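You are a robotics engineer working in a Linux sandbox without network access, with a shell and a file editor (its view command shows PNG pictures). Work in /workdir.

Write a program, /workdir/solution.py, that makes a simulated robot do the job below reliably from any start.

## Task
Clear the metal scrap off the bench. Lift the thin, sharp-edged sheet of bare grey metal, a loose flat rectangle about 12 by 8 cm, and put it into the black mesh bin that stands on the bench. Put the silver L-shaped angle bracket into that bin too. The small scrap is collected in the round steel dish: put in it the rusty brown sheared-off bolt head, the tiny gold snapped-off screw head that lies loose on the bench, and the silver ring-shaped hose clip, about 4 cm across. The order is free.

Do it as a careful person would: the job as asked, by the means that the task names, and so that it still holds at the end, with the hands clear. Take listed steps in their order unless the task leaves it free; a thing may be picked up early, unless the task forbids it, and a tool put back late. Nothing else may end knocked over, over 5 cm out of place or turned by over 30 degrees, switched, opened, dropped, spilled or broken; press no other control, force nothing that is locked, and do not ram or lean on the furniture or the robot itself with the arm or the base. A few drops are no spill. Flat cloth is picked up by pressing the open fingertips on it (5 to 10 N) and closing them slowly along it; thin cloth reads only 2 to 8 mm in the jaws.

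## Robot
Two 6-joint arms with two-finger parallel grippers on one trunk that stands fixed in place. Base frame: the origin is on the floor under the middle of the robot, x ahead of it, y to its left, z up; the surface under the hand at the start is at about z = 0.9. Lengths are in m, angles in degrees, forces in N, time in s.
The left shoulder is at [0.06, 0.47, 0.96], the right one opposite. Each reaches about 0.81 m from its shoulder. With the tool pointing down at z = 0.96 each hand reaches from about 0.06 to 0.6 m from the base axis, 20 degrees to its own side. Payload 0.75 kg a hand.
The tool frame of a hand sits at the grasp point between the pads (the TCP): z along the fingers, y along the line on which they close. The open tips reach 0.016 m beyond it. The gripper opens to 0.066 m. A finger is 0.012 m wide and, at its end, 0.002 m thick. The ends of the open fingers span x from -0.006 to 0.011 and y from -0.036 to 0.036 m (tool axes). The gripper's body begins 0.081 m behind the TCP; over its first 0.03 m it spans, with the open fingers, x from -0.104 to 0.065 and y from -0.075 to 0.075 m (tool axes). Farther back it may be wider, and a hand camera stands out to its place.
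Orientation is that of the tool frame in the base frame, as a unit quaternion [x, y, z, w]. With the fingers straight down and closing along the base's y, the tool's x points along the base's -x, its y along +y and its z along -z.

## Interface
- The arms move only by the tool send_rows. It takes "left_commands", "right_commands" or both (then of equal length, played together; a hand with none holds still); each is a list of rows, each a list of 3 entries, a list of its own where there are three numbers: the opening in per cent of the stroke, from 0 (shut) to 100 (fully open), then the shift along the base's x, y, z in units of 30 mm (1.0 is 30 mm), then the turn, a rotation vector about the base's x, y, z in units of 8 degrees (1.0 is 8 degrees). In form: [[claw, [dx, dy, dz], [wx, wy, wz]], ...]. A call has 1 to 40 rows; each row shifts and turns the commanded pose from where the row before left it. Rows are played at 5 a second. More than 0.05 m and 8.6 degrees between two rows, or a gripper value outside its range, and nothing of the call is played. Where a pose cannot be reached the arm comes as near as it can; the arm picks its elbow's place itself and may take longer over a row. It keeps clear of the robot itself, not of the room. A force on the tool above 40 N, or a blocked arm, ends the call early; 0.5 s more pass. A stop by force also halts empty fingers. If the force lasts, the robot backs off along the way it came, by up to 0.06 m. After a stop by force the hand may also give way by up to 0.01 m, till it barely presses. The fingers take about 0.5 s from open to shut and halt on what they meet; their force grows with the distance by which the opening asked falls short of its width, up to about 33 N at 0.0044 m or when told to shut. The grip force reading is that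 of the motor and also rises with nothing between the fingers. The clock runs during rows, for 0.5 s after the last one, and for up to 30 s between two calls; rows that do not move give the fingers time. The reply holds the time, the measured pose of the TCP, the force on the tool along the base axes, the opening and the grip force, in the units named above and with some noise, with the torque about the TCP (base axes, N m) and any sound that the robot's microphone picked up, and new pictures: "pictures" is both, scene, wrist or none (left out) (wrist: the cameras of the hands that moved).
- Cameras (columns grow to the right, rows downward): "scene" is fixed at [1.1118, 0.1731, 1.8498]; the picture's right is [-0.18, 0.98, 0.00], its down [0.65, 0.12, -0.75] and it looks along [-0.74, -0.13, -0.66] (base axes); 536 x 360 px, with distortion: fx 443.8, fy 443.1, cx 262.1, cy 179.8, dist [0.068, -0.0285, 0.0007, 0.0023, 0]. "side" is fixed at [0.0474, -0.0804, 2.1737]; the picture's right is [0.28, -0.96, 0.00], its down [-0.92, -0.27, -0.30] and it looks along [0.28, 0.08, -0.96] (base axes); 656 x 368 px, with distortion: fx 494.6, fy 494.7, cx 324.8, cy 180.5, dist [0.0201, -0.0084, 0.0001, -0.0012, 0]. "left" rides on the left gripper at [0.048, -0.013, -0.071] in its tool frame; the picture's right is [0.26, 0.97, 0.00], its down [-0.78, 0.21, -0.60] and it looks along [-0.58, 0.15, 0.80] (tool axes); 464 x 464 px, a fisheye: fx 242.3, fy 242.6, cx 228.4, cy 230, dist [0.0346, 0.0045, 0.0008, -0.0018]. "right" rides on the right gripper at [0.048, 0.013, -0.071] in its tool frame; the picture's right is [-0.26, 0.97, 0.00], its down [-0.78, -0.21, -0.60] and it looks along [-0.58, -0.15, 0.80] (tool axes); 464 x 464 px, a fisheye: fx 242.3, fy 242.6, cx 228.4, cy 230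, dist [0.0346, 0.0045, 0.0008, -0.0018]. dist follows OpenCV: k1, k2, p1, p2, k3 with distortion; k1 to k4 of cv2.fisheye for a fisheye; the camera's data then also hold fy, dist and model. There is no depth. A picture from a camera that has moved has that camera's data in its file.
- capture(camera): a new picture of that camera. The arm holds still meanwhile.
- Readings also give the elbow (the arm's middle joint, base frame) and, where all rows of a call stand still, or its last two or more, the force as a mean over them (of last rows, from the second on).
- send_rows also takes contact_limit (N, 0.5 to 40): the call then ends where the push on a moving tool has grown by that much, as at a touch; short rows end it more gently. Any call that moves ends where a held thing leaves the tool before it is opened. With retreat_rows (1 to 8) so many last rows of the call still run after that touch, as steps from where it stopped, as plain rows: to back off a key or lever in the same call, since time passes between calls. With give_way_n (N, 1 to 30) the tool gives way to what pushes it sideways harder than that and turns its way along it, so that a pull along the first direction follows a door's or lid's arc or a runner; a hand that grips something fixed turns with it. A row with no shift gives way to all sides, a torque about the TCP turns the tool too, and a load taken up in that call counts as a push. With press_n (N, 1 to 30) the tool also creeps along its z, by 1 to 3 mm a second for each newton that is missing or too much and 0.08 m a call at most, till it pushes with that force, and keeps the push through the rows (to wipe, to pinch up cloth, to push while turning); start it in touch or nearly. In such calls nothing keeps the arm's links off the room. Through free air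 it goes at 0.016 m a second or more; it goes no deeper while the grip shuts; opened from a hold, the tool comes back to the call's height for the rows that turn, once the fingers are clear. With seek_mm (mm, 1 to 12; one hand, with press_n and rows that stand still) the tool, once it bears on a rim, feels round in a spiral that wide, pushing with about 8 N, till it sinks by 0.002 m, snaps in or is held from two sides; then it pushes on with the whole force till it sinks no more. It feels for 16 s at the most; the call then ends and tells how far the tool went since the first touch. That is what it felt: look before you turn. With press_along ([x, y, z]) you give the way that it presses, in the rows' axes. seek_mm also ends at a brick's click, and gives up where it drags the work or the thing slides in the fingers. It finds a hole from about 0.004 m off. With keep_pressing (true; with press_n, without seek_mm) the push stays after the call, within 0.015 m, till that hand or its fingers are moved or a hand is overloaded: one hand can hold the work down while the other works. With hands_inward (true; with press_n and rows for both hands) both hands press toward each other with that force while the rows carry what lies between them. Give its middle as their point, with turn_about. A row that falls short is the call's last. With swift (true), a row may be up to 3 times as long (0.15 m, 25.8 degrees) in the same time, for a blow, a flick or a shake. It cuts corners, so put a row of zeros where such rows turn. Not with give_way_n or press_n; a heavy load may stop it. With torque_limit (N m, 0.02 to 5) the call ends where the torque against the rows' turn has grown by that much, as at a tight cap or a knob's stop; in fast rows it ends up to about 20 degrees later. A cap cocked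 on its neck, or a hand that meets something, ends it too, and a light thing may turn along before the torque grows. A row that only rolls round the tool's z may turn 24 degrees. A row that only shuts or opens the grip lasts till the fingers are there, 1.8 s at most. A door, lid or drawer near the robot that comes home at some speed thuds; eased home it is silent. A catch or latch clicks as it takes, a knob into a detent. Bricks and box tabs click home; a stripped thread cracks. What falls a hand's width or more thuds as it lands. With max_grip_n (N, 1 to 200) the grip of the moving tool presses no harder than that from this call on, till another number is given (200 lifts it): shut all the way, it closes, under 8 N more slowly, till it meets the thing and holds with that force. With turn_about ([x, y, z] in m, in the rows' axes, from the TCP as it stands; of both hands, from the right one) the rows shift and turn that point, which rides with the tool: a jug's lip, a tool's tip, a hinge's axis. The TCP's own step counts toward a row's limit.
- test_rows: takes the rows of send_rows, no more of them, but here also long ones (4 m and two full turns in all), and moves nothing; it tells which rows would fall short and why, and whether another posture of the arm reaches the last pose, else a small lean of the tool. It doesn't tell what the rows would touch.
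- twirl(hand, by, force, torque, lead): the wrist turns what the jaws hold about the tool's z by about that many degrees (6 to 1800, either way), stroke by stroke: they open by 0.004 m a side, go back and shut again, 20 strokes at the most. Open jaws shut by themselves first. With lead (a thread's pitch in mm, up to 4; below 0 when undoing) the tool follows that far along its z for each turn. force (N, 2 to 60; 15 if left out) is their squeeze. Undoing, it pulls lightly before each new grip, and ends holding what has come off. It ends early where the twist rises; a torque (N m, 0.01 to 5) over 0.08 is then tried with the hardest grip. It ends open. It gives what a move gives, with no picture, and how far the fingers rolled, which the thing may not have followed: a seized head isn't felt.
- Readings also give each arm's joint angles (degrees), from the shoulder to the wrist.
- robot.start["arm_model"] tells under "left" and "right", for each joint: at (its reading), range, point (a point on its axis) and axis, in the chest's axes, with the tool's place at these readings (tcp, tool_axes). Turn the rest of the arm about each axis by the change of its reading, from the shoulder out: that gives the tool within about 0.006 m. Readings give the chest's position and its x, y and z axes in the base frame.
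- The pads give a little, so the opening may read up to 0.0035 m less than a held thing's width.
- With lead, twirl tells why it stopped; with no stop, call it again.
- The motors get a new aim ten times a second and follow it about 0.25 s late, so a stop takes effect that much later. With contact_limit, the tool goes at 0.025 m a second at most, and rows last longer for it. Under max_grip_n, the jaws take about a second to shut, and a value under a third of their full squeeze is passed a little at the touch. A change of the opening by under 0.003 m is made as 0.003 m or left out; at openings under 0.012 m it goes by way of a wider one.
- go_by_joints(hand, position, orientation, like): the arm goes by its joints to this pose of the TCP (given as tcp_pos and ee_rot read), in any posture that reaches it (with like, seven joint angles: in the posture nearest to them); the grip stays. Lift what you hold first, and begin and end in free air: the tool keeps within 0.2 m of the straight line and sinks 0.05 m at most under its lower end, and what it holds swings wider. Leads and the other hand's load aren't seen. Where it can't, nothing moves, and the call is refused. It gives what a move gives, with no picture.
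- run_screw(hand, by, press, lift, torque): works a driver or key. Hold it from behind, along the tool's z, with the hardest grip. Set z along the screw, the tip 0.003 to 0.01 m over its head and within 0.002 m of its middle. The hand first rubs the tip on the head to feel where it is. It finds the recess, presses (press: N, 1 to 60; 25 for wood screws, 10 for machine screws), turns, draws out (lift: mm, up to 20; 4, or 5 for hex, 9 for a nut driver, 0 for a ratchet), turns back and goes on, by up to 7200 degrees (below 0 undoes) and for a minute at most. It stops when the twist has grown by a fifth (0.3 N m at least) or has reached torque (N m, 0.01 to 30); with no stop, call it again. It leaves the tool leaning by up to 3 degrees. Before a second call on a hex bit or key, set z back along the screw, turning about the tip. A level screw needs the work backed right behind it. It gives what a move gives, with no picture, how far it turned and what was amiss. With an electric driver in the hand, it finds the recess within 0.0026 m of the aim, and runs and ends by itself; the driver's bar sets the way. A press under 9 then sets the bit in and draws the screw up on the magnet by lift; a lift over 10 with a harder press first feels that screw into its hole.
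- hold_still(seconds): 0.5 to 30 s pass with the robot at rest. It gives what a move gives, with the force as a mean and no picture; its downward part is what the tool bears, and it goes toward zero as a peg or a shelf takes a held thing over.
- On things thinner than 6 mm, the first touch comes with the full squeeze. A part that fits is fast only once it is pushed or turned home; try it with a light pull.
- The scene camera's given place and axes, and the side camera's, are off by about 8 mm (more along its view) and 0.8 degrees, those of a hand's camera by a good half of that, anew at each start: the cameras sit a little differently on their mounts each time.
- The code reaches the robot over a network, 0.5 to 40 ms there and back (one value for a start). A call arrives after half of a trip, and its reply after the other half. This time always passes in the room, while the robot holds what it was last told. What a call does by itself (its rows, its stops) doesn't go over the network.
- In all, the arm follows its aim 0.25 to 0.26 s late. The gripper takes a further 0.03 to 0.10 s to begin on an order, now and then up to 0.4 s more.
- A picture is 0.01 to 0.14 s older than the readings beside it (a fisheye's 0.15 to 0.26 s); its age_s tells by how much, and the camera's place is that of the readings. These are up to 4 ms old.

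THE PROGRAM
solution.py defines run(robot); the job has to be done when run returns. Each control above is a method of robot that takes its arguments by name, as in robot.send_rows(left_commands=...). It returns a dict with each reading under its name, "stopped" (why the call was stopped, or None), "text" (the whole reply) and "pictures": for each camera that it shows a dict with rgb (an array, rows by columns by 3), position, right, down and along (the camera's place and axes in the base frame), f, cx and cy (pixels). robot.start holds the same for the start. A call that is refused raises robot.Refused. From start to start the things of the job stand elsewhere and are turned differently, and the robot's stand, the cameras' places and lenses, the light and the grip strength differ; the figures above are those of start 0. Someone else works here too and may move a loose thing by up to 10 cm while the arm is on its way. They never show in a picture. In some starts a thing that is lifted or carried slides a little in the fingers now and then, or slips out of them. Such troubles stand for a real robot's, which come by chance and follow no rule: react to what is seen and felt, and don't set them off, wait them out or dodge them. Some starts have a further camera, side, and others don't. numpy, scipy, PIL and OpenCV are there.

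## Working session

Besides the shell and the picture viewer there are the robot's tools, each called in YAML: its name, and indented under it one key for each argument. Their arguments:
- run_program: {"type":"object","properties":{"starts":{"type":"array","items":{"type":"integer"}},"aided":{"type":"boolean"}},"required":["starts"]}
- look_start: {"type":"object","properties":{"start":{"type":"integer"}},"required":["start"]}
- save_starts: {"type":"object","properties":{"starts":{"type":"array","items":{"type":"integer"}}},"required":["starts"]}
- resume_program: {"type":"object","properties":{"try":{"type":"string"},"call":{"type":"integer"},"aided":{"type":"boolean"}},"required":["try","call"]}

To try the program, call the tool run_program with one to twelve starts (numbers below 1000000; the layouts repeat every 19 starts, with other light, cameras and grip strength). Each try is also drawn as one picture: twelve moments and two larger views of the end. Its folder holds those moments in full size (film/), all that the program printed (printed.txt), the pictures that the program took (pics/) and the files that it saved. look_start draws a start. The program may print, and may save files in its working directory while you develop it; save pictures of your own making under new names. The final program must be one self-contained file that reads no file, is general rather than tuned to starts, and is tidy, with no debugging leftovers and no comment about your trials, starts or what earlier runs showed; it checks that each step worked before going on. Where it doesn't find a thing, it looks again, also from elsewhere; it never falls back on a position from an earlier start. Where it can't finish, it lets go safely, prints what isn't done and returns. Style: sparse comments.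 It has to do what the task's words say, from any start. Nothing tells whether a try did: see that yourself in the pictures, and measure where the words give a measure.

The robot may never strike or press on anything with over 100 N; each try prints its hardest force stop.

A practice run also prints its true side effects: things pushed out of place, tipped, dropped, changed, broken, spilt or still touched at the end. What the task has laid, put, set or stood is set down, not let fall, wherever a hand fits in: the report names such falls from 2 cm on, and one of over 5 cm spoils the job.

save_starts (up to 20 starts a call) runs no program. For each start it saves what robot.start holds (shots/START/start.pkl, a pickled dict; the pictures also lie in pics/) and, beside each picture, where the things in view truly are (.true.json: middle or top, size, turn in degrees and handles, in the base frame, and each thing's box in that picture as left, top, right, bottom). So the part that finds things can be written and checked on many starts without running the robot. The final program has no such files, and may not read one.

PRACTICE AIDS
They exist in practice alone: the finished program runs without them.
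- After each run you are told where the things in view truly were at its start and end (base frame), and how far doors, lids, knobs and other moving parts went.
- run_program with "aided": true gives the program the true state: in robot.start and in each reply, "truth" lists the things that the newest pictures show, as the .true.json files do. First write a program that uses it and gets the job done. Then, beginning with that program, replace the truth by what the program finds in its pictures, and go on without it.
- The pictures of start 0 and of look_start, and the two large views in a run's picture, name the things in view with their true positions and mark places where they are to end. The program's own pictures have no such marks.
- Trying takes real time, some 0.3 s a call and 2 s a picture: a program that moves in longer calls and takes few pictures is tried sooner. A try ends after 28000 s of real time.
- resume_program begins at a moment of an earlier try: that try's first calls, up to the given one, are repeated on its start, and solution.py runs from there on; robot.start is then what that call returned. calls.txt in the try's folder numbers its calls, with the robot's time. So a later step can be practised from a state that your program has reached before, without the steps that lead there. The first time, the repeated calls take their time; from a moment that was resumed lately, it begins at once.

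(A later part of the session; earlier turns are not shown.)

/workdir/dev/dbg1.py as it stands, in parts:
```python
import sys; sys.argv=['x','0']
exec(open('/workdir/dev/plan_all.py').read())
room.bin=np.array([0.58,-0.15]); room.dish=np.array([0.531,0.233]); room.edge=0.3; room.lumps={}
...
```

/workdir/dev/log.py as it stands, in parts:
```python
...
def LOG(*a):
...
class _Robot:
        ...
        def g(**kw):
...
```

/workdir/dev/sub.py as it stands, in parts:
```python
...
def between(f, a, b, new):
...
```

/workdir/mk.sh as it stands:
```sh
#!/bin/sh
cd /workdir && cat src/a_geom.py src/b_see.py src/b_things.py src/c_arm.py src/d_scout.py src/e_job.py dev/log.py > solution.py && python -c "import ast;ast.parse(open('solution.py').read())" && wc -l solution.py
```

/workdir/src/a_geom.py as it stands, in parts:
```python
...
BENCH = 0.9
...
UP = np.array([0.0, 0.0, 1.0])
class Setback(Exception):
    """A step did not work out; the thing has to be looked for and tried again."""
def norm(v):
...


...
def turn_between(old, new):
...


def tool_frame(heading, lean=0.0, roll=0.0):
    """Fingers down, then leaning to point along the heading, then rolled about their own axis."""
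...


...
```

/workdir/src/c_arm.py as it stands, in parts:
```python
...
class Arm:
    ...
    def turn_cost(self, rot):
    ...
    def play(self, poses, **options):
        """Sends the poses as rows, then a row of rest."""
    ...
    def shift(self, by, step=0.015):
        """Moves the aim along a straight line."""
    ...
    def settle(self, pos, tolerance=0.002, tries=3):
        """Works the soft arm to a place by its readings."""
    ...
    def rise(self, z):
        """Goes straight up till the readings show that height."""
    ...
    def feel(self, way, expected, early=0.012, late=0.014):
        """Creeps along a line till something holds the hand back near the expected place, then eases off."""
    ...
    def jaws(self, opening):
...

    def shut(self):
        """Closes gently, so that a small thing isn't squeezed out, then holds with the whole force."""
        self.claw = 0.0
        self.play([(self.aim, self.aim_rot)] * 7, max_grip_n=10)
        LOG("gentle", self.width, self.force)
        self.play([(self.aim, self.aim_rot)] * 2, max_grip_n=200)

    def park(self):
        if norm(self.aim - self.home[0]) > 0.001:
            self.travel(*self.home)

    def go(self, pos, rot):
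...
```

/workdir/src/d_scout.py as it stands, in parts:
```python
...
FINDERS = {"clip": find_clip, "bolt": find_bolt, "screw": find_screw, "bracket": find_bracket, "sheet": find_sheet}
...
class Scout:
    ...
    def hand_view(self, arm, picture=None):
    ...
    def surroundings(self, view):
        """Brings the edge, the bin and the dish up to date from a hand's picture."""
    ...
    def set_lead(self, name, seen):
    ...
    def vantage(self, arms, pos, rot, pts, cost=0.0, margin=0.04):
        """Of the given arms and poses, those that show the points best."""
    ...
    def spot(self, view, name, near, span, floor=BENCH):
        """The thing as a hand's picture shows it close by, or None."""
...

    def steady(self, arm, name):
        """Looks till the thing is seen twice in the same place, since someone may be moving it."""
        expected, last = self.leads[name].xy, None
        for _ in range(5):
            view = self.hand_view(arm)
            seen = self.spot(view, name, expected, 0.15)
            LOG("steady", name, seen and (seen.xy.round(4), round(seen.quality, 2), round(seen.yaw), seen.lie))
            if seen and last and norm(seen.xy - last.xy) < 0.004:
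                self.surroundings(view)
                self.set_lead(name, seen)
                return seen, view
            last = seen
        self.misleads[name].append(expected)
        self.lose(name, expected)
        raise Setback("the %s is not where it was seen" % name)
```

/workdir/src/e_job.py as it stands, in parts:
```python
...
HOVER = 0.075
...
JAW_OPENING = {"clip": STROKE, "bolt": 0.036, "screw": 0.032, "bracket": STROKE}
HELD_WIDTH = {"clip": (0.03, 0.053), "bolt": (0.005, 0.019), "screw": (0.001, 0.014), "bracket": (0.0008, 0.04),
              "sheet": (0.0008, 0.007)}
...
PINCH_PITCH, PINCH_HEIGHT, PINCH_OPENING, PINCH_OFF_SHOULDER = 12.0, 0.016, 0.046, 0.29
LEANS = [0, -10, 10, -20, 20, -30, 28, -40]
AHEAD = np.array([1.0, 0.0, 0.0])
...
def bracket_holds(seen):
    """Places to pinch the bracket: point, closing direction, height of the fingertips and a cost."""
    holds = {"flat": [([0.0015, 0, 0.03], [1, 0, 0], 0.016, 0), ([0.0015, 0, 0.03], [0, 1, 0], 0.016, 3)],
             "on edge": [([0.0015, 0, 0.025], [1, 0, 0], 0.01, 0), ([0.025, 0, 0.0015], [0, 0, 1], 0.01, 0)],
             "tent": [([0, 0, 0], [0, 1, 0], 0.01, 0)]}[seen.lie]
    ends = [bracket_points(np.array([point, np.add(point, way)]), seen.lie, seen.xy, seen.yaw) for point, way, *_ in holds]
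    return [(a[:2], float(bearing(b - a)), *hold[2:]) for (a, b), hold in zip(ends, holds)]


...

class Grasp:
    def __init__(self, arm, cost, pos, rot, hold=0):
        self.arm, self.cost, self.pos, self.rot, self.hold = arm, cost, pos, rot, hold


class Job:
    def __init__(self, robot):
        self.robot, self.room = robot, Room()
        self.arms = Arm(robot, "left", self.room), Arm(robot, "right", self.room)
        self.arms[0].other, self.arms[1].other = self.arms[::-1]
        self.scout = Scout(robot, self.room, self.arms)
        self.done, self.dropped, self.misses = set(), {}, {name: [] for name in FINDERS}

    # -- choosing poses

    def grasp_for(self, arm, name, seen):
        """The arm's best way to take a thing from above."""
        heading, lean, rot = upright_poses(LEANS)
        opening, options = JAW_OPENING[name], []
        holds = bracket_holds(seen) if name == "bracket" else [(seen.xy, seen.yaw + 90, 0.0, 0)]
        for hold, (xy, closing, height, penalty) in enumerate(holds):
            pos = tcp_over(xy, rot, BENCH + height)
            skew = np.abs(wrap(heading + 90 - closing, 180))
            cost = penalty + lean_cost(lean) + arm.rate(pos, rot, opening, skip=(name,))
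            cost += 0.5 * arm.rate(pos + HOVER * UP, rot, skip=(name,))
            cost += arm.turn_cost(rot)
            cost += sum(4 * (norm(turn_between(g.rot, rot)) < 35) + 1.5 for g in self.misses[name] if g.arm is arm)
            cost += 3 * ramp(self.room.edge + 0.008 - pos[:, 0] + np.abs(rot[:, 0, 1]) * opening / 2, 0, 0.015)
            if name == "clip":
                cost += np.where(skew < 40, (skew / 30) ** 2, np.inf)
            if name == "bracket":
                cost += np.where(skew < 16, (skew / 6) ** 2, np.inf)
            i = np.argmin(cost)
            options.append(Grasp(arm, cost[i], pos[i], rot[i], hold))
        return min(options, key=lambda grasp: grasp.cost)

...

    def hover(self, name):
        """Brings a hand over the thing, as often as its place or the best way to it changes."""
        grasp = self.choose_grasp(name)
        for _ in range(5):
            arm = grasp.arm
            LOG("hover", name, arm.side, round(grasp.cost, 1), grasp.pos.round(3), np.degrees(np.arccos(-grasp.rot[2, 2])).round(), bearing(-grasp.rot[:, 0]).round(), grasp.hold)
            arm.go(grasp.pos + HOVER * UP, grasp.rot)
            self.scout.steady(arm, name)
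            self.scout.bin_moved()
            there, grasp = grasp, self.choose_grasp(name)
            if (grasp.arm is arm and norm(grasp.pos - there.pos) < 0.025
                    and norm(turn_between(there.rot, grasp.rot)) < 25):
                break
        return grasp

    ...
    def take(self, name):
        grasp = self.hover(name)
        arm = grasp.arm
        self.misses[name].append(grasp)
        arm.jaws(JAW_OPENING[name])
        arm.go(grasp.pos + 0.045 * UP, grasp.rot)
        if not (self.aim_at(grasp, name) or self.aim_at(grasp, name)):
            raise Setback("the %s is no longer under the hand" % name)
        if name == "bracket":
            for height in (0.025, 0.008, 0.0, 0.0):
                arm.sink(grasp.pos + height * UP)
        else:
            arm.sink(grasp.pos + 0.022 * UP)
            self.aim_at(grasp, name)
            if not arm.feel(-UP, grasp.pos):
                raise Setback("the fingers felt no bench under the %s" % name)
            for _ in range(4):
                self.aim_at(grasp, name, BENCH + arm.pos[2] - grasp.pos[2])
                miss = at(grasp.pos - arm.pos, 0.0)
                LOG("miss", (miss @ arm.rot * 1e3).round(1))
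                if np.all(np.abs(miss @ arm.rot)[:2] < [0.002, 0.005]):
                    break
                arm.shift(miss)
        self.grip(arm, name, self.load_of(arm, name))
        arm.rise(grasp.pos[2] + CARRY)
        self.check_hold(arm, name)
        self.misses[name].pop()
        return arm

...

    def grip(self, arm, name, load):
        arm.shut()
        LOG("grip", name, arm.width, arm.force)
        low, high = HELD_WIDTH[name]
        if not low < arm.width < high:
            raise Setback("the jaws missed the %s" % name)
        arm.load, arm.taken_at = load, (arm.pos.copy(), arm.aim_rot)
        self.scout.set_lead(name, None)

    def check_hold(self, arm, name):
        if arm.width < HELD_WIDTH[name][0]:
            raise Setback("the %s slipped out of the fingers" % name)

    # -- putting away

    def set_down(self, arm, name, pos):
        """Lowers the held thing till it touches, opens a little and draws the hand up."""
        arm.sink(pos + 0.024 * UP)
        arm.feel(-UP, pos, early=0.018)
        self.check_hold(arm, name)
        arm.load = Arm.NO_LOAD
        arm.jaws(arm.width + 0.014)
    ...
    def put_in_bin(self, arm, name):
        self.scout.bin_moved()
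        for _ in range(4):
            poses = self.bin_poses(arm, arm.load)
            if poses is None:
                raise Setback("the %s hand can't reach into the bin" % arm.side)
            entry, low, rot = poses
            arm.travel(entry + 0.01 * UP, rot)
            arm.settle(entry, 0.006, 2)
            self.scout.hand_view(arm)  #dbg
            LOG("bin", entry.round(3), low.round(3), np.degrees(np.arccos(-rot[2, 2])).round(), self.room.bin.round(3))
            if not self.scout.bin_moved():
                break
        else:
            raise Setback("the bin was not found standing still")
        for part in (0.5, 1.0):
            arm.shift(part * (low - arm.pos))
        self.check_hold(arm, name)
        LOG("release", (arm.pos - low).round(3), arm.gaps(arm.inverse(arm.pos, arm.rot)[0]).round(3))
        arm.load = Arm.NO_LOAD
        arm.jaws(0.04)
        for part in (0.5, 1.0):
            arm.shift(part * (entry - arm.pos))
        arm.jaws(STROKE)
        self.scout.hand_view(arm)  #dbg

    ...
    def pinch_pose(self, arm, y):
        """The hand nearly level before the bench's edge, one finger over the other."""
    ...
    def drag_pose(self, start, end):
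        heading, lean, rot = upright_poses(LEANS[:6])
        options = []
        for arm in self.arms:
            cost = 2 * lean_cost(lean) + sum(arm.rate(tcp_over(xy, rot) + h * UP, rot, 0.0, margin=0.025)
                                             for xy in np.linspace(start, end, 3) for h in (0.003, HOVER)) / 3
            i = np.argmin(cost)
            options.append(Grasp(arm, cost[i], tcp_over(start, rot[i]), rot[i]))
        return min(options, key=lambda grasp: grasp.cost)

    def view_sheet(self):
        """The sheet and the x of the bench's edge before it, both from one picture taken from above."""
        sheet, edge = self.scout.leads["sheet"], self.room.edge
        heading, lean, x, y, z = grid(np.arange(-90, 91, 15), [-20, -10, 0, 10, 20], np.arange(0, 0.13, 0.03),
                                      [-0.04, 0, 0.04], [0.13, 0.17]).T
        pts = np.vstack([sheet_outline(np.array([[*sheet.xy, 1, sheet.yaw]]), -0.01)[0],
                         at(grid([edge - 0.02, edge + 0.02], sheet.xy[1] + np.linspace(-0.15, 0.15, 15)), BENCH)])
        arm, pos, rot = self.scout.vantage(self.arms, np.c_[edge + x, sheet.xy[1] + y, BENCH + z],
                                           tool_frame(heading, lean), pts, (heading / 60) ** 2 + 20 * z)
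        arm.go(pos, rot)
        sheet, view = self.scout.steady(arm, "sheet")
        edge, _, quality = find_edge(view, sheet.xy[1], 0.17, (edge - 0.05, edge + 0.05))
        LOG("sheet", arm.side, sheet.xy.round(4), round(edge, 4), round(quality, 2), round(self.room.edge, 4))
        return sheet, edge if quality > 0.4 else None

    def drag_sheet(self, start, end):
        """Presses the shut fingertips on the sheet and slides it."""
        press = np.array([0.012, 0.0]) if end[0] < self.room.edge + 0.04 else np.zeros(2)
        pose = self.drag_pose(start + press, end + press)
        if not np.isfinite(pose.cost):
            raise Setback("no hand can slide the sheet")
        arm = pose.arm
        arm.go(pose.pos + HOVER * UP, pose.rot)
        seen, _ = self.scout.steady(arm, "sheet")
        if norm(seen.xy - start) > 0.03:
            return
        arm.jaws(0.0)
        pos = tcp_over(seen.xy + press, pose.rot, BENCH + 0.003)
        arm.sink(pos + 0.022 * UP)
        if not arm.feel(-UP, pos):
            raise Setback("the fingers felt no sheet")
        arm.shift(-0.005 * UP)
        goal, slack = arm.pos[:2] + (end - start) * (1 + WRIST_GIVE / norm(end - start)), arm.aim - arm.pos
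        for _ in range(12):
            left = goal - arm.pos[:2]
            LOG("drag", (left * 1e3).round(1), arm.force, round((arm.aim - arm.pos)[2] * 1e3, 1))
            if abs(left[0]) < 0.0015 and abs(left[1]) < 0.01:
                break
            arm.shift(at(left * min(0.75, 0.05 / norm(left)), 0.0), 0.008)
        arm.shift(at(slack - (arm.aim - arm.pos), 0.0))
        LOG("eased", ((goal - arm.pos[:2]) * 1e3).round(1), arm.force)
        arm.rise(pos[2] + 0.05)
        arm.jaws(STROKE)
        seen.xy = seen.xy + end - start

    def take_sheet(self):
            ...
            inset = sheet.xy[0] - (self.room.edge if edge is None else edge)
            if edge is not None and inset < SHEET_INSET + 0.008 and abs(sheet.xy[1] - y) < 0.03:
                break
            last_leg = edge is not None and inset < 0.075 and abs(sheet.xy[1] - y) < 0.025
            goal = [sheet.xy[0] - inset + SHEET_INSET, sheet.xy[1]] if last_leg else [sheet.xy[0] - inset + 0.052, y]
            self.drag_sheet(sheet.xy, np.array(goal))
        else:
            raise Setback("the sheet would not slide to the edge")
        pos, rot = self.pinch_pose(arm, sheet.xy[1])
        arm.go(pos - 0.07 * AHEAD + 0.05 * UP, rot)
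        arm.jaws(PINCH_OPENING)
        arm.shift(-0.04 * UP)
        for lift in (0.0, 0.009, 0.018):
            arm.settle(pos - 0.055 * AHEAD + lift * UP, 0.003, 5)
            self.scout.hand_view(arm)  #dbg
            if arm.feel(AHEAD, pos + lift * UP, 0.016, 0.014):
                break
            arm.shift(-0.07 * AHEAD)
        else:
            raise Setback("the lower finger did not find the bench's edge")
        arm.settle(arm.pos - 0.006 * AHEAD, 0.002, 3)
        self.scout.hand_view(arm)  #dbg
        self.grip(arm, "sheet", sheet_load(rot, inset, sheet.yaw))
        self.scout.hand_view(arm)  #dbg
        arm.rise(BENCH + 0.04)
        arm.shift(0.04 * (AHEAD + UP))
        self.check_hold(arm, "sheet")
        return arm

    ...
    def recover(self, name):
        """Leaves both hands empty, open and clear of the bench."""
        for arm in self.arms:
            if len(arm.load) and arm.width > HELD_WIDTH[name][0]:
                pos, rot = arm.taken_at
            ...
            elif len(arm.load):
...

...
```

```bash
cd /workdir && python - <<'EOF'
import sys; sys.path.insert(0,'/workdir/dev'); from sub import *
# steady: any two agreeing sightings
between('d','    def steady(self','        self.misleads[name].append(expected)','''    def steady(self, arm, name):
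        """Looks till the thing is seen twice in the same place, since someone may be moving it."""
        expected, last = self.leads[name].xy, None
        for _ in range(5):
            view = self.hand_view(arm)
            seen = self.spot(view, name, expected, 0.15)
            LOG("steady", name, seen and (seen.xy.round(4), round(seen.quality, 2), round(seen.yaw), seen.lie))
            if seen and last and norm(seen.xy - last.xy) < 0.004:
                self.surroundings(view)
                self.set_lead(name, seen)
                return seen, view
            last = seen or last
''')
between('c','    def shut(self)','    def park','''    def shut(self, gently):
        self.claw = 0.0
        self.play([(self.aim, self.aim_rot)] * (7 if gently else 2), max_grip_n=10 if gently else 200)

''')
sub('e','''HELD_WIDTH = {"clip": (0.03, 0.053)''','''HELD_WIDTH = {"clip": (0.0385, 0.053)''')
between('e','    def grip(self','    # -- putting away','''    def grip(self, arm, name, load):
        """Closes gently, so that a thing caught askew isn't squeezed out, and only then with the whole force."""
        arm.shut(gently=True)
        LOG("gentle", arm.width, arm.force)
        low, high = HELD_WIDTH[name]
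        if not low < arm.width < high:
            raise Setback("the jaws missed the %s" % name)
        arm.shut(gently=False)
        LOG("grip", name, arm.width, arm.force)
        check_hold(arm, name)
        arm.load, arm.taken_at = load, (arm.pos.copy(), arm.aim_rot)
        self.scout.set_lead(name, None)

''')
sub('e','self.check_hold(','check_hold(',99)
sub('e','''class Grasp:''','''def holds(arm, name):
    return arm.width > 0.8 * HELD_WIDTH[name][0]


def check_hold(arm, name):
    if not holds(arm, name):
        raise Setback("the %s slipped out of the fingers" % name)


class Grasp:''')
sub('e','if len(arm.load) and arm.width > HELD_WIDTH[name][0]:','if len(arm.load) and holds(arm, name):')
sub('e','''    holds = {"flat"''','''    table = {"flat"''')
sub('e','''for point, way, *_ in holds]''','''for point, way, *_ in table]''')
sub('e','''in zip(ends, holds)]''','''in zip(ends, table)]''')
sub('e','''        holds = bracket_holds(seen) if name == "bracket" else [(seen.xy, seen.yaw + 90, 0.0, 0)]
        for hold, (xy, closing, height, penalty) in enumerate(holds):''','''        places = bracket_holds(seen) if name == "bracket" else [(seen.xy, seen.yaw + 90, 0.0, 0)]
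        for hold, (xy, closing, height, penalty) in enumerate(places):''')
sub('e','''            cost += arm.turn_cost(rot)
            cost += sum(4 * (norm(turn_between(g.rot, rot)) < 35) + 1.5 for g in self.misses[name] if g.arm is arm)
''','''            cost += arm.turn_cost(rot) + self.shunned(name, [arm], rot)
''')
sub('e','''    def grasp_for(self''','''    def shunned(self, name, arms, rot):
        """Extra cost of poses like those that have failed on this thing."""
        return sum(4 * (norm(turn_between(g.rot, rot)) < 35) + 1.5 for g in self.misses[name] if g.arm in arms)

    def grasp_for(self''')
sub('e','''    def hover(self, name):''','''    def look_from(self, pose, name, above=HOVER):
        self.misses[name].append(pose)
        pose.arm.go(pose.pos + above * UP, pose.rot)
        seen = self.scout.steady(pose.arm, name)
        self.misses[name].pop()
        return seen

    def hover(self, name):''')
sub('e','''            arm.go(grasp.pos + HOVER * UP, grasp.rot)
            self.scout.steady(arm, name)
''','''            self.look_from(grasp, name)
''')
sub('e','''                                             for xy in np.linspace(start, end, 3) for h in (0.003, HOVER)) / 3
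''','''                                             for xy in np.linspace(start, end, 3) for h in (0.003, HOVER)) / 3
            cost += self.shunned("sheet", [arm], rot)
''')
between('e','''        arm, pos, rot = self.scout.vantage(self.arms, np.c_[edge + x''','''        edge, _, quality''','''        rot = tool_frame(heading, lean)
        cost = (heading / 60) ** 2 + 20 * z + self.shunned("sheet", self.arms, rot)
        arm, pos, rot = self.scout.vantage(self.arms, np.c_[edge + x, sheet.xy[1] + y, BENCH + z], rot, pts, cost)
        sheet, view = self.look_from(Grasp(arm, 0.0, pos, rot), "sheet", 0.0)
''')
sub('e','''        arm.go(pose.pos + HOVER * UP, pose.rot)
        seen, _ = self.scout.steady(arm, "sheet")
''','''        seen, _ = self.look_from(pose, "sheet")
''')
between('e','''        pos, rot = self.pinch_pose(arm, sheet.xy[1])
        arm.go''','''        arm.settle(arm.pos - 0.006 * AHEAD''','''        pos, rot = self.pinch_pose(arm, sheet.xy[1])
        pos[2] += PINCH_LIFTS[self.failed_pinches % len(PINCH_LIFTS)]
        arm.go(pos - 0.075 * AHEAD + 0.05 * UP, rot)
        self.failed_pinches += 1
        arm.jaws(PINCH_OPENING)
        arm.shift(-0.04 * UP)
        arm.settle(pos - 0.06 * AHEAD, 0.003, 5)
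        self.scout.hand_view(arm)  #dbg
        if not arm.feel(AHEAD, pos, 0.02, 0.035):
            raise Setback("the lower finger did not find the bench's edge")
''')
sub('e','''        self.scout.hand_view(arm)  #dbg
        arm.rise(BENCH + 0.04)''','''        self.failed_pinches -= 1
        self.scout.hand_view(arm)  #dbg
        arm.rise(BENCH + 0.04)''')
sub('e','''LEANS = [''','''PINCH_LIFTS = [0.0, -0.008, 0.008]
LEANS = [''')
sub('e','''{name: [] for name in FINDERS}

    # -- choosing''','''{name: [] for name in FINDERS}
        self.failed_pinches = 0

    # -- choosing''')
EOF
./mk.sh; grep -n "holds" src/e_job.py
```

```text
1621 solution.py
36:def bracket_holds(seen):
56:def holds(arm, name):
61:    if not holds(arm, name):
89:        places = bracket_holds(seen) if name == "bracket" else [(seen.xy, seen.yaw + 90, 0.0, 0)]
193:        xy = bracket_holds(seen)[grasp.hold][0] if name == "bracket" else seen.xy
481:            if len(arm.load) and holds(arm, name):
```

run_program:
  starts: [131,135,137,138,139,140,144,145,147,148,149,151]

```text
start 131: the program ran to its end; ended at 516 s after 380 calls; force stops 0; side effects: none; picture: runs/018_start131/film.png
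truly, at the start (base frame, m): box cover plate middle [0.43, -0.17, 0.901], turned -90.0 degrees; waste paper basket middle [0.566, 0.1, 1.045], turned 89.0 degrees; angle bracket middle [0.523, -0.325, 0.925], turned 54.0 degrees; sheared bolt head middle [0.511, 0.445, 0.905], turned 27.0 degrees; steel parts dish middle [0.541, 0.333, 0.921], turned 83.0 degrees; snapped screw head middle [0.375, 0.129, 0.904], turned 90.0 degrees; hose clip middle [0.337, 0.217, 0.906], turned 60.0 degrees
truly, at the end (base frame, m): box cover plate middle [0.544, 0.074, 0.905], turned -147.0 degrees; waste paper basket middle [0.562, 0.098, 1.045], turned 89.0 degrees; angle bracket middle [0.529, 0.157, 0.921], turned 177.0 degrees; sheared bolt head middle [0.503, 0.353, 0.919], turned 99.0 degrees; steel parts dish middle [0.54, 0.332, 0.921], turned 82.0 degrees; hose clip middle [0.556, 0.335, 0.92], turned 159.0 degrees
truly, parts that move: clear bit cover turns from 0 (shut) to 200 (open) degrees: 200 at the start, 200 to 200 on the way, 200 at the end; purple case lid turns from 0 (shut) to 191 (open) degrees: 190.6 at the start, 190.6 to 190.6 on the way, 190.6 at the end; gauge spindle turns from 0 (shut) to 122 (open) degrees: 0 at the start, 0 to 0 on the way, 0 at the end; red peak hand turns from 0 (shut) to 124 (open) degrees: 0 at the start, 0 to 0 on the way, 0 at the end
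All the scrap is cleared.

start 135: the program ran to its end; ended at 398 s after 322 calls; force stops 0; side effects: none; picture: runs/018_start135/film.png
truly, at the start (base frame, m): box cover plate middle [0.38, -0.32, 0.901], turned -90.0 degrees; waste paper basket middle [0.53, -0.1, 1.045], turned -90.0 degrees; angle bracket middle [0.498, -0.466, 0.925], turned 122.0 degrees; sheared bolt head middle [0.334, 0.2, 0.905], turned -80.0 degrees; steel parts dish middle [0.487, 0.232, 0.921], turned 95.0 degrees; snapped screw head middle [0.322, -0.012, 0.904], turned -75.0 degrees; hose clip middle [0.309, 0.101, 0.906], turned 27.0 degrees
truly, at the end (base frame, m): box cover plate middle [0.542, -0.129, 0.907], turned -73.0 degrees; waste paper basket middle [0.53, -0.1, 1.045], turned -90.0 degrees; angle bracket middle [0.541, -0.077, 0.929], turned -121.0 degrees; sheared bolt head middle [0.459, 0.25, 0.919], turned -64.0 degrees; steel parts dish middle [0.485, 0.232, 0.921], turned 94.0 degrees; snapped screw head middle [0.46, 0.209, 0.918], turned 27.0 degrees; hose clip middle [0.502, 0.237, 0.92], turned -175.0 degrees
truly, parts that move: purple case lid turns from 0 (shut) to 191 (open) degrees: 190.6 at the start, 190.6 to 190.6 on the way, 190.6 at the end; clear bit cover turns from 0 (shut) to 200 (open) degrees: 200 at the start, 200 to 200 on the way, 200 at the end; gauge spindle turns from 0 (shut) to 122 (open) degrees: 0 at the start, 0 to 0 on the way, 0 at the end; red peak hand turns from 0 (shut) to 124 (open) degrees: 0 at the start, 0 to 0 on the way, 0 at the end
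Setback: the clip is no longer under the hand.
All the scrap is cleared.

start 137: the program ran to its end; ended at 536 s after 454 calls; force stops 0; side effects: none; picture: runs/018_start137/film.png
truly, at the start (base frame, m): box cover plate middle [0.43, -0.37, 0.901], turned -90.0 degrees; waste paper basket middle [0.556, -0.174, 1.045], turned 3.0 degrees; angle bracket middle [0.513, -0.444, 0.925], turned 41.0 degrees; sheared bolt head middle [0.449, 0.072, 0.905], turned -77.0 degrees; steel parts dish middle [0.549, 0.228, 0.921], turned 11.0 degrees; snapped screw head middle [0.333, 0.007, 0.904], turned -24.0 degrees; hose clip middle [0.367, 0.071, 0.906], turned 179.0 degrees
truly, at the end (base frame, m): box cover plate middle [0.526, -0.151, 0.905], turned -40.0 degrees; waste paper basket middle [0.552, -0.172, 1.045], turned 3.0 degrees; angle bracket middle [0.594, -0.128, 0.929], turned 137.0 degrees; sheared bolt head middle [0.519, 0.248, 0.919], turned -74.0 degrees; steel parts dish middle [0.549, 0.227, 0.921], turned 12.0 degrees; snapped screw head middle [0.521, 0.208, 0.918], turned -24.0 degrees; hose clip middle [0.566, 0.233, 0.92], turned -159.0 degrees
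truly, parts that move: purple case lid turns from 0 (shut) to 191 (open) degrees: 190.6 at the start, 190.6 to 190.6 on the way, 190.6 at the end; clear bit cover turns from 0 (shut) to 200 (open) degrees: 200 at the start, 200 to 200 on the way, 200 at the end; gauge spindle turns from 0 (shut) to 122 (open) degrees: 0 at the start, 0 to 0 on the way, 0 at the end; red peak hand turns from 0 (shut) to 124 (open) degrees: 0 at the start, 0 to 0 on the way, 0 at the end
Setback: no free path for the right arm.
All the scrap is cleared.

start 138: the program ran to its end; ended at 480 s after 366 calls; force stops 0; side effects: none; picture: runs/018_start138/film.png
truly, at the start (base frame, m): box cover plate middle [0.43, -0.37, 0.901], turned -90.0 degrees; waste paper basket middle [0.568, -0.16, 1.045], turned -89.0 degrees; angle bracket middle [0.533, -0.491, 0.925], turned 1.0 degrees; sheared bolt head middle [0.404, 0.293, 0.905], turned -124.0 degrees; steel parts dish middle [0.521, 0.209, 0.921], turned -174.0 degrees; snapped screw head middle [0.353, -0.026, 0.904], turned 13.0 degrees; hose clip middle [0.342, 0.093, 0.906], turned 15.0 degrees
truly, at the end (base frame, m): box cover plate middle [0.549, -0.155, 0.907], turned 167.0 degrees; waste paper basket middle [0.568, -0.161, 1.045], turned -89.0 degrees; angle bracket middle [0.579, -0.202, 0.929], turned 161.0 degrees; sheared bolt head middle [0.499, 0.231, 0.919], turned -111.0 degrees; steel parts dish middle [0.522, 0.209, 0.921], turned -174.0 degrees; snapped screw head middle [0.498, 0.194, 0.918], turned 39.0 degrees; hose clip middle [0.55, 0.207, 0.92], turned 48.0 degrees
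truly, parts that move: purple case lid turns from 0 (shut) to 191 (open) degrees: 190.6 at the start, 190.6 to 190.6 on the way, 190.6 at the end; clear bit cover turns from 0 (shut) to 200 (open) degrees: 200 at the start, 200 to 200 on the way, 200 at the end; gauge spindle turns from 0 (shut) to 122 (open) degrees: 0 at the start, 0 to 0 on the way, 0 at the end; red peak hand turns from 0 (shut) to 124 (open) degrees: 0 at the start, 0 to 0 on the way, 0 at the end
Setback: the left arm did not get there (stopped in row 6 (left hand): the held thing left the tool; the commanded pose is now the measured one).
All the scrap is cleared.

start 139: the program ran to its end; ended at 664 s after 457 calls; force stops 0; side effects: none; picture: runs/018_start139/film.png
truly, at the start (base frame, m): box cover plate middle [0.38, -0.32, 0.901], turned -90.0 degrees; waste paper basket middle [0.53, -0.1, 1.045], turned -90.0 degrees; angle bracket middle [0.451, -0.339, 0.925], turned -162.0 degrees; sheared bolt head middle [0.382, 0.31, 0.905], turned 115.0 degrees; steel parts dish middle [0.499, 0.243, 0.921], turned -166.0 degrees; snapped screw head middle [0.261, -0.039, 0.904], turned 114.0 degrees; hose clip middle [0.37, 0.224, 0.906], turned -1.0 degrees
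truly, at the end (base frame, m): box cover plate middle [0.535, -0.075, 0.905], turned -156.0 degrees; waste paper basket middle [0.532, -0.1, 1.045], turned -90.0 degrees; angle bracket middle [0.613, -0.132, 0.921], turned 38.0 degrees; sheared bolt head middle [0.478, 0.265, 0.919], turned 117.0 degrees; steel parts dish middle [0.503, 0.244, 0.921], turned -167.0 degrees; hose clip middle [0.53, 0.238, 0.92], turned 54.0 degrees
truly, parts that move: gauge spindle turns from 0 (shut) to 122 (open) degrees: 0 at the start, 0 to 0 on the way, 0 at the end; red peak hand turns from 0 (shut) to 124 (open) degrees: 0 at the start, 0 to 0 on the way, 0 at the end; clear bit cover turns from 0 (shut) to 200 (open) degrees: 200 at the start, 200 to 200 on the way, 200 at the end; purple case lid turns from 0 (shut) to 191 (open) degrees: 190.6 at the start, 190.6 to 190.6 on the way, 190.6 at the end
Setback: the bracket is not where it was seen.
Setback: the bracket is no longer under the hand.
All the scrap is cleared.

start 140: the program ran to its end; ended at 486 s after 355 calls; force stops 0; side effects: none; picture: runs/018_start140/film.png
truly, at the start (base frame, m): box cover plate middle [0.38, -0.12, 0.901], turned -90.0 degrees; waste paper basket middle [0.539, 0.08, 1.045], turned 86.0 degrees; angle bracket middle [0.478, -0.267, 0.925], turned 53.0 degrees; sheared bolt head middle [0.328, 0.363, 0.905], turned -74.0 degrees; steel parts dish middle [0.486, 0.419, 0.921], turned 78.0 degrees; snapped screw head middle [0.257, 0.205, 0.904], turned 16.0 degrees; hose clip middle [0.341, 0.175, 0.906], turned -48.0 degrees; ten millimetre washer middle [0.57, -0.615, 0.901], turned -65.0 degrees; ten millimetre nut middle [0.6, -0.565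, 0.904], turned -90.0 degrees
truly, at the end (base frame, m): box cover plate middle [0.516, 0.058, 0.908], turned -138.0 degrees; waste paper basket middle [0.534, 0.081, 1.045], turned 86.0 degrees; angle bracket middle [0.491, 0.067, 0.929], turned -6.0 degrees; sheared bolt head middle [0.461, 0.435, 0.919], turned -67.0 degrees; steel parts dish middle [0.485, 0.418, 0.921], turned 79.0 degrees; hose clip middle [0.511, 0.407, 0.92], turned 66.0 degrees; ten millimetre washer middle [0.57, -0.615, 0.901], turned -65.0 degrees; ten millimetre nut middle [0.6, -0.565, 0.904], turned -90.0 degrees
truly, parts that move: gauge spindle turns from 0 (shut) to 122 (open) degrees: 0 at the start, 0 to 0 on the way, 0 at the end; red peak hand turns from 0 (shut) to 124 (open) degrees: 0 at the start, 0 to 0 on the way, 0 at the end; clear bit cover turns from 0 (shut) to 200 (open) degrees: 200 at the start, 200 to 200 on the way, 200 at the end; purple case lid turns from 0 (shut) to 191 (open) degrees: 190.6 at the start, 190.6 to 190.6 on the way, 190.6 at the end
All the scrap is cleared.

start 144: the program ran to its end; ended at 472 s after 358 calls; force stops 0; side effects: none; picture: runs/018_start144/film.png
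truly, at the start (base frame, m): box cover plate middle [0.38, -0.12, 0.901], turned -90.0 degrees; waste paper basket middle [0.511, 0.131, 1.045], turned -80.0 degrees; angle bracket middle [0.473, -0.271, 0.925], turned 48.0 degrees; sheared bolt head middle [0.304, 0.375, 0.905], turned -46.0 degrees; steel parts dish middle [0.498, 0.458, 0.921], turned 103.0 degrees; snapped screw head middle [0.34, 0.358, 0.904], turned -8.0 degrees; hose clip middle [0.271, 0.23, 0.906], turned 110.0 degrees; ten millimetre washer middle [0.57, -0.615, 0.901], turned -65.0 degrees; ten millimetre nut middle [0.6, -0.565, 0.904], turned -90.0 degrees
truly, at the end (base frame, m): box cover plate middle [0.497, 0.101, 0.905], turned -20.0 degrees; waste paper basket middle [0.512, 0.129, 1.045], turned -80.0 degrees; angle bracket middle [0.541, 0.175, 0.921], turned -13.0 degrees; sheared bolt head middle [0.475, 0.475, 0.919], turned -62.0 degrees; steel parts dish middle [0.498, 0.456, 0.921], turned 104.0 degrees; hose clip middle [0.523, 0.455, 0.92], turned 109.0 degrees; ten millimetre washer middle [0.57, -0.615, 0.901], turned -65.0 degrees; ten millimetre nut middle [0.6, -0.565, 0.904], turned -90.0 degrees
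truly, parts that move: clear bit cover turns from 0 (shut) to 200 (open) degrees: 200 at the start, 200 to 200 on the way, 200 at the end; gauge spindle turns from 0 (shut) to 122 (open) degrees: 0 at the start, 0 to 0 on the way, 0 at the end; red peak hand turns from 0 (shut) to 124 (open) degrees: 0 at the start, 0 to 0 on the way, 0 at the end; purple case lid turns from 0 (shut) to 191 (open) degrees: 190.6 at the start, 190.6 to 190.6 on the way, 190.6 at the end
All the scrap is cleared.

start 145: the program ran to its end; ended at 431 s after 335 calls; force stops 0; side effects: none; picture: runs/018_start145/film.png
truly, at the start (base frame, m): box cover plate middle [0.38, -0.42, 0.901], turned -90.0 degrees; waste paper basket middle [0.53, -0.2, 1.045], turned -90.0 degrees; angle bracket middle [0.405, -0.581, 0.925], turned -41.0 degrees; sheared bolt head middle [0.291, 0.13, 0.905], turned -148.0 degrees; steel parts dish middle [0.455, 0.194, 0.921], turned -39.0 degrees; snapped screw head middle [0.253, 0.014, 0.904], turned -107.0 degrees; hose clip middle [0.443, 0.02, 0.906], turned -58.0 degrees
truly, at the end (base frame, m): box cover plate middle [0.54, -0.231, 0.905], turned 111.0 degrees; waste paper basket middle [0.531, -0.206, 1.045], turned -91.0 degrees; angle bracket middle [0.552, -0.14, 0.929], turned 172.0 degrees; sheared bolt head middle [0.429, 0.215, 0.919], turned -162.0 degrees; steel parts dish middle [0.455, 0.196, 0.921], turned -40.0 degrees; snapped screw head middle [0.431, 0.171, 0.918], turned -107.0 degrees; hose clip middle [0.48, 0.184, 0.92], turned 52.0 degrees
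truly, parts that move: clear bit cover turns from 0 (shut) to 200 (open) degrees: 200 at the start, 200 to 200 on the way, 200 at the end; purple case lid turns from 0 (shut) to 191 (open) degrees: 190.6 at the start, 190.6 to 190.6 on the way, 190.6 at the end
All the scrap is cleared.

start 147: the program ran to its end; ended at 426 s after 338 calls; force stops 0; side effects: none; picture: runs/018_start147/film.png
truly, at the start (base frame, m): box cover plate middle [0.38, -0.32, 0.901], turned -90.0 degrees; waste paper basket middle [0.545, -0.125, 1.045], turned -179.0 degrees; angle bracket middle [0.446, -0.418, 0.925], turned 153.0 degrees; steel parts dish middle [0.498, 0.153, 0.921], turned 77.0 degrees; snapped screw head middle [0.362, 0.005, 0.904], turned -59.0 degrees; hose clip middle [0.325, 0.103, 0.906], turned 11.0 degrees
truly, at the end (base frame, m): box cover plate middle [0.539, -0.092, 0.905], turned -81.0 degrees; waste paper basket middle [0.545, -0.124, 1.045], turned -179.0 degrees; angle bracket middle [0.563, -0.185, 0.929], turned 79.0 degrees; sheared bolt head middle [0.471, 0.174, 0.919], turned -121.0 degrees; steel parts dish middle [0.498, 0.153, 0.921], turned 76.0 degrees; snapped screw head middle [0.469, 0.13, 0.918], turned -6.0 degrees; hose clip middle [0.522, 0.145, 0.92], turned 18.0 degrees
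truly, parts that move: purple case lid turns from 0 (shut) to 191 (open) degrees: 190.6 at the start, 190.6 to 190.6 on the way, 190.6 at the end; clear bit cover turns from 0 (shut) to 200 (open) degrees: 200 at the start, 200 to 200 on the way, 200 at the end; gauge spindle turns from 0 (shut) to 122 (open) degrees: 0 at the start, 0 to 0 on the way, 0 at the end; red peak hand turns from 0 (shut) to 124 (open) degrees: 0 at the start, 0 to 0 on the way, 0 at the end
Setback: the clip is no longer under the hand.
All the scrap is cleared.

start 148: the program ran to its end; ended at 411 s after 331 calls; force stops 0; side effects: none; picture: runs/018_start148/film.png
truly, at the start (base frame, m): box cover plate middle [0.38, -0.37, 0.901], turned -90.0 degrees; waste paper basket middle [0.533, -0.165, 1.045], turned 86.0 degrees; angle bracket middle [0.469, -0.482, 0.925], turned 89.0 degrees; sheared bolt head middle [0.451, 0.074, 0.905], turned 1.0 degrees; steel parts dish middle [0.477, 0.216, 0.921], turned 11.0 degrees; snapped screw head middle [0.373, 0.014, 0.904], turned -56.0 degrees; hose clip middle [0.281, -0.046, 0.906], turned 100.0 degrees
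truly, at the end (base frame, m): box cover plate middle [0.555, -0.193, 0.905], turned 131.0 degrees; waste paper basket middle [0.532, -0.167, 1.045], turned 86.0 degrees; angle bracket middle [0.608, -0.158, 0.929], turned 114.0 degrees; sheared bolt head middle [0.453, 0.233, 0.919], turned -23.0 degrees; steel parts dish middle [0.475, 0.215, 0.921], turned 11.0 degrees; snapped screw head middle [0.446, 0.195, 0.918], turned 56.0 degrees; hose clip middle [0.502, 0.214, 0.92], turned 91.0 degrees
truly, parts that move: purple case lid turns from 0 (shut) to 191 (open) degrees: 190.6 at the start, 190.6 to 190.6 on the way, 190.6 at the end; clear bit cover turns from 0 (shut) to 200 (open) degrees: 200 at the start, 200 to 200 on the way, 200 at the end; gauge spindle turns from 0 (shut) to 122 (open) degrees: 0 at the start, 0 to 0 on the way, 0 at the end; red peak hand turns from 0 (shut) to 124 (open) degrees: 0 at the start, 0 to 0 on the way, 0 at the end
All the scrap is cleared.

start 149: the program ran to its end; ended at 473 s after 409 calls; force stops 0; side effects: none; picture: runs/018_start149/film.png
truly, at the start (base frame, m): box cover plate middle [0.43, -0.42, 0.901], turned -90.0 degrees; waste paper basket middle [0.606, -0.248, 1.045], turned 0.0 degrees; angle bracket middle [0.438, -0.559, 0.925], turned 104.0 degrees; sheared bolt head middle [0.408, 0.26, 0.905], turned -40.0 degrees; steel parts dish middle [0.536, 0.184, 0.921], turned -82.0 degrees; snapped screw head middle [0.372, -0.049, 0.904], turned 111.0 degrees; hose clip middle [0.443, 0.015, 0.906], turned -10.0 degrees
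truly, at the end (base frame, m): box cover plate middle [0.62, -0.28, 0.905], turned 114.0 degrees; waste paper basket middle [0.606, -0.253, 1.045], turned 0.0 degrees; angle bracket middle [0.586, -0.201, 0.929], turned -172.0 degrees; sheared bolt head middle [0.511, 0.208, 0.919], turned -32.0 degrees; steel parts dish middle [0.536, 0.184, 0.921], turned -81.0 degrees; snapped screw head middle [0.509, 0.166, 0.918], turned 119.0 degrees; hose clip middle [0.559, 0.181, 0.92], turned 27.0 degrees
truly, parts that move: purple case lid turns from 0 (shut) to 191 (open) degrees: 190.6 at the start, 190.6 to 190.6 on the way, 190.6 at the end; clear bit cover turns from 0 (shut) to 200 (open) degrees: 200 at the start, 200 to 200 on the way, 200 at the end
Setback: the left arm did not get there (stopped in row 6 (left hand): the held thing left the tool; the commanded pose is now the measured one).
Setback: the left arm did not get there (out of reach).
All the scrap is cleared.

start 151: the program ran to its end; ended at 1161 s after 668 calls; force stops 0; side effects: none; picture: runs/018_start151/film.png
truly, at the start (base frame, m): box cover plate middle [0.38, -0.12, 0.901], turned -90.0 degrees; waste paper basket middle [0.53, 0.1, 1.045], turned -90.0 degrees; angle bracket middle [0.459, -0.278, 0.925], turned 56.0 degrees; sheared bolt head middle [0.255, 0.357, 0.905], turned -8.0 degrees; steel parts dish middle [0.5, 0.37, 0.921], turned -90.0 degrees; snapped screw head middle [0.257, 0.148, 0.904], turned 48.0 degrees; hose clip middle [0.38, 0.365, 0.906], turned -136.0 degrees; ten millimetre washer middle [0.57, -0.615, 0.901], turned -65.0 degrees; ten millimetre nut middle [0.6, -0.565, 0.904], turned -90.0 degrees
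truly, at the end (base frame, m): box cover plate middle [0.553, 0.115, 0.905], turned 7.0 degrees; waste paper basket middle [0.533, 0.101, 1.045], turned -90.0 degrees; angle bracket middle [0.506, 0.156, 0.924], turned 35.0 degrees; sheared bolt head middle [0.255, 0.357, 0.905], turned -8.0 degrees; steel parts dish middle [0.5, 0.37, 0.921], turned -90.0 degrees; snapped screw head middle [0.474, 0.351, 0.918], turned 41.0 degrees; hose clip middle [0.514, 0.376, 0.92], turned -130.0 degrees; ten millimetre washer middle [0.57, -0.615, 0.901], turned -65.0 degrees; ten millimetre nut middle [0.6, -0.565, 0.904], turned -90.0 degrees
truly, parts that move: clear bit cover turns from 0 (shut) to 200 (open) degrees: 200 at the start, 200 to 200 on the way, 200 at the end; gauge spindle turns from 0 (shut) to 122 (open) degrees: 0 at the start, 0 to 0 on the way, 0 at the end; red peak hand turns from 0 (shut) to 124 (open) degrees: 0 at the start, 0 to 0 on the way, 0 at the end; purple case lid turns from 0 (shut) to 191 (open) degrees: 190.6 at the start, 190.6 to 190.6 on the way, 190.6 at the end
Setback: no hand gets at the bolt.
Setback: the bolt or its container was not found.
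Setback: no hand gets at the bolt.
Setback: the bolt or its container was not found.
Setback: the bolt is not where it was seen.
Setback: the bolt or its container was not found.
Setback: no hand gets at the bolt.
Setback: no hand gets at the bolt.
Not done: bolt
```

```bash
cd /workdir; f() { grep -v " feel \|check bin" runs/018_start$1/log.txt; }; f 151 | grep -v "steady\|drag" | cut -c1-190 | awk 'NR<=50'; echo; f 137 | grep -B8 -A8 PRINT | cut -c1-200 | head -30
```

```text
3 search right [ 0.42 -0.2   1.07] {'bracket': [ 0.454, -0.278], 0.55, 'sheet': [ 0.381, -0.117], 1.0}
7 search left [0.27 0.2  1.07] {'clip': [0.391, 0.359], 0.73, 'screw': [0.261, 0.145], 1.0, 'bracket': [ 0.454, -0.278], 0.55, 'sheet': [ 0.381, -0.117], 1.0}
11 search right [ 0.42 -0.5   1.07] {'clip': [0.391, 0.359], 0.73, 'screw': [0.261, 0.145], 1.0, 'bracket': [ 0.454, -0.278], 0.55, 'sheet': [ 0.381, -0.117], 1.0}
15 search left [0.42 0.5  1.07] {'clip': [0.386, 0.369], 0.76, 'screw': [0.261, 0.145], 1.0, 'bracket': [ 0.454, -0.278], 0.55, 'sheet': [ 0.381, -0.117], 1.0}
19 search right [ 0.34 -0.1   1.07] {'clip': [0.386, 0.369], 0.76, 'screw': [0.261, 0.145], 1.0, 'bracket': [ 0.454, -0.278], 0.55, 'sheet': [ 0.376, -0.119], 1.0}
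23 search left [0.49 0.4  1.07] {'clip': [0.388, 0.364], 0.79, 'screw': [0.261, 0.145], 1.0, 'bracket': [ 0.454, -0.278], 0.55, 'sheet': [ 0.376, -0.119], 1.0}
27 search right [ 0.42 -0.5   1.07] {'clip': [0.388, 0.364], 0.79, 'screw': [0.261, 0.145], 1.0, 'bracket': [ 0.454, -0.278], 0.55, 'sheet': [ 0.376, -0.119], 1.0}
31 search left [0.27 0.1  1.07] {'clip': [0.388, 0.364], 0.79, 'screw': [0.261, 0.145], 1.0, 'bracket': [ 0.454, -0.278], 0.55, 'sheet': [ 0.376, -0.119], 1.0}
35 search right [ 0.42 -0.2   1.07] {'clip': [0.388, 0.364], 0.79, 'screw': [0.261, 0.145], 1.0, 'bracket': [ 0.453, -0.276], 0.9, 'sheet': [ 0.376, -0.119], 1.0}
39 search left [0.34 0.5  1.07] {'clip': [0.388, 0.364], 0.79, 'screw': [0.261, 0.145], 1.0, 'bracket': [ 0.453, -0.276], 0.9, 'sheet': [ 0.376, -0.119], 1.0}
42 search left [0.49 0.4  1.07] {'clip': [0.39 , 0.365], 0.82, 'screw': [0.261, 0.145], 1.0, 'bracket': [ 0.453, -0.276], 0.9, 'sheet': [ 0.376, -0.119], 1.0}
46 search right [ 0.42 -0.6   1.07] {'clip': [0.39 , 0.365], 0.82, 'screw': [0.261, 0.145], 1.0, 'bracket': [ 0.453, -0.276], 0.9, 'sheet': [ 0.376, -0.119], 1.0}
49 search right [ 0.49 -0.3   1.07] {'clip': [0.39 , 0.365], 0.82, 'screw': [0.261, 0.145], 1.0, 'bracket': [ 0.46 , -0.274], 0.92, 'sheet': [ 0.376, -0.119], 1.0}
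53 search left [0.34 0.3  1.07] {'clip': [0.39 , 0.362], 0.82, 'screw': [0.261, 0.145], 1.0, 'bracket': [ 0.46 , -0.274], 0.92, 'sheet': [ 0.376, -0.119], 1.0}
53 hover clip left 2.0 [0.391 0.361 0.917] 10.0 -15.0 0
63 aim clip [0.3853 0.3629 0.9654] [0.3847, 0.3619], 0.63, 140
66 aim clip [0.3852 0.3622 0.9389] [0.3838, 0.3616], 0.58, 140
77 aim clip [0.3845 0.3613 0.9182] [0.3835, 0.362 ], 0.49, 140
77 miss [ 0.4  0.4 -0.1]
78 gentle 0.0411 [-2.   2.4  4.3]
79 grip clip 0.0406 [-1.8  2.9  5.4]
84 dish [0.509 0.373 0.992] [0.502, 0.37 ], 0.98
87 dish [0.518 0.371 0.992] [0.501, 0.372], 0.97
106 in dish clip None
109 in dish clip [0.02 , 0.002], 0.53
113 search right [ 0.35 -0.1   1.07] {}
117 search left [0.42 0.6  1.07] {}
121 search right [ 0.57 -0.2   1.07] {'bolt': [ 0.73, -0.1 ], 0.75}
121 PRINT Setback: no hand gets at the bolt.
124 search right [ 0.42 -0.2   1.07] {}
128 search left [0.27 0.2  1.07] {}
132 search right [ 0.34 -0.1   1.07] {}
136 search left [0.42 0.5  1.07] {}
140 search right [ 0.42 -0.5   1.07] {}
143 search right [ 0.49 -0.2   1.07] {}
147 search left [0.42 0.4  1.07] {}
151 search right [ 0.42 -0.5   1.07] {}
155 search left [0.27 0.1  1.07] {}
158 search left [0.5  0.6  1.07] {}
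162 search right [ 0.5  -0.2   1.07] {}
165 search right [ 0.35 -0.1   1.07] {}
169 search left [0.5  0.4  1.07] {}
173 search right [ 0.42 -0.6   1.07] {}
173 PRINT Setback: the bolt or its container was not found.
177 search left [0.35 0.5  1.07] {}
181 search right [ 0.42 -0.4   1.07] {}
185 search left [0.35 0.3  1.07] {}
189 search right [ 0.5  -0.2   1.07] {'bolt': [ 0.724, -0.107], 0.82}
193 search left [0.57 0.4  1.07] {'bolt': [ 0.724, -0.107], 0.82}
196 search left [ 0.27 -0.    1.07] {'bolt': [ 0.724, -0.107], 0.82}

259 drag [-4.7 -0.2] [12.6 10.7 10.6] -4.9
260 drag [-0.9  0.1] [10.3  8.4 10.2] -4.9
261 eased [-1.   0.1] [-3.   1.6 11.4]
267 steady sheet [ 0.3042, -0.1897], 1.0, -89, None
269 steady sheet [ 0.3042, -0.1898], 1.0, -89, None
269 sheet right [ 0.3042 -0.1898] 0.2865 0.65 0.2932
298 gentle 0.0028 [ 0.3 -2.2  0.3]
299 grip sheet 0.0026 [1.  1.1 0.7]
305 PRINT Setback: no free path for the right arm.
330 search right [ 0.31 -0.1   1.07] {'sheet': [ 0.308, -0.19 ], 1.0}
330 pinch at right -0.06
333 steady sheet [ 0.3074, -0.1913], 1.0, -87, None
335 steady sheet [ 0.3074, -0.1915], 1.0, -87, None
335 sheet right [ 0.3074 -0.1915] 0.2865 0.66 0.2932
338 steady sheet [ 0.3097, -0.1891], 1.0, -86, None
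340 steady sheet [ 0.3097, -0.1891], 1.0, -86, None
354 drag [ 32.3 136.2] [-2.  -0.7 16.7] -7.4
--
397 steady sheet [ 0.3069, -0.0567], 1.0, -87, None
399 steady sheet [ 0.3069, -0.0567], 1.0, -87, None
399 sheet right [ 0.3069 -0.0567] 0.289 0.65 0.2923
431 gentle 0.0028 [ 0.9 -1.5  1.7]
432 grip sheet 0.0026 [-0.3  5.3  0.2]
444 bin [ 0.51  -0.199  1.328] [ 0.558 -0.17   1.232] 60.0 [ 0.553 -0.173]
447 release [-0.009 -0.005  0.021] [0.046 0.376 0.262]
448 SOUND heard thud
454 PRINT All the scrap is cleared.
```

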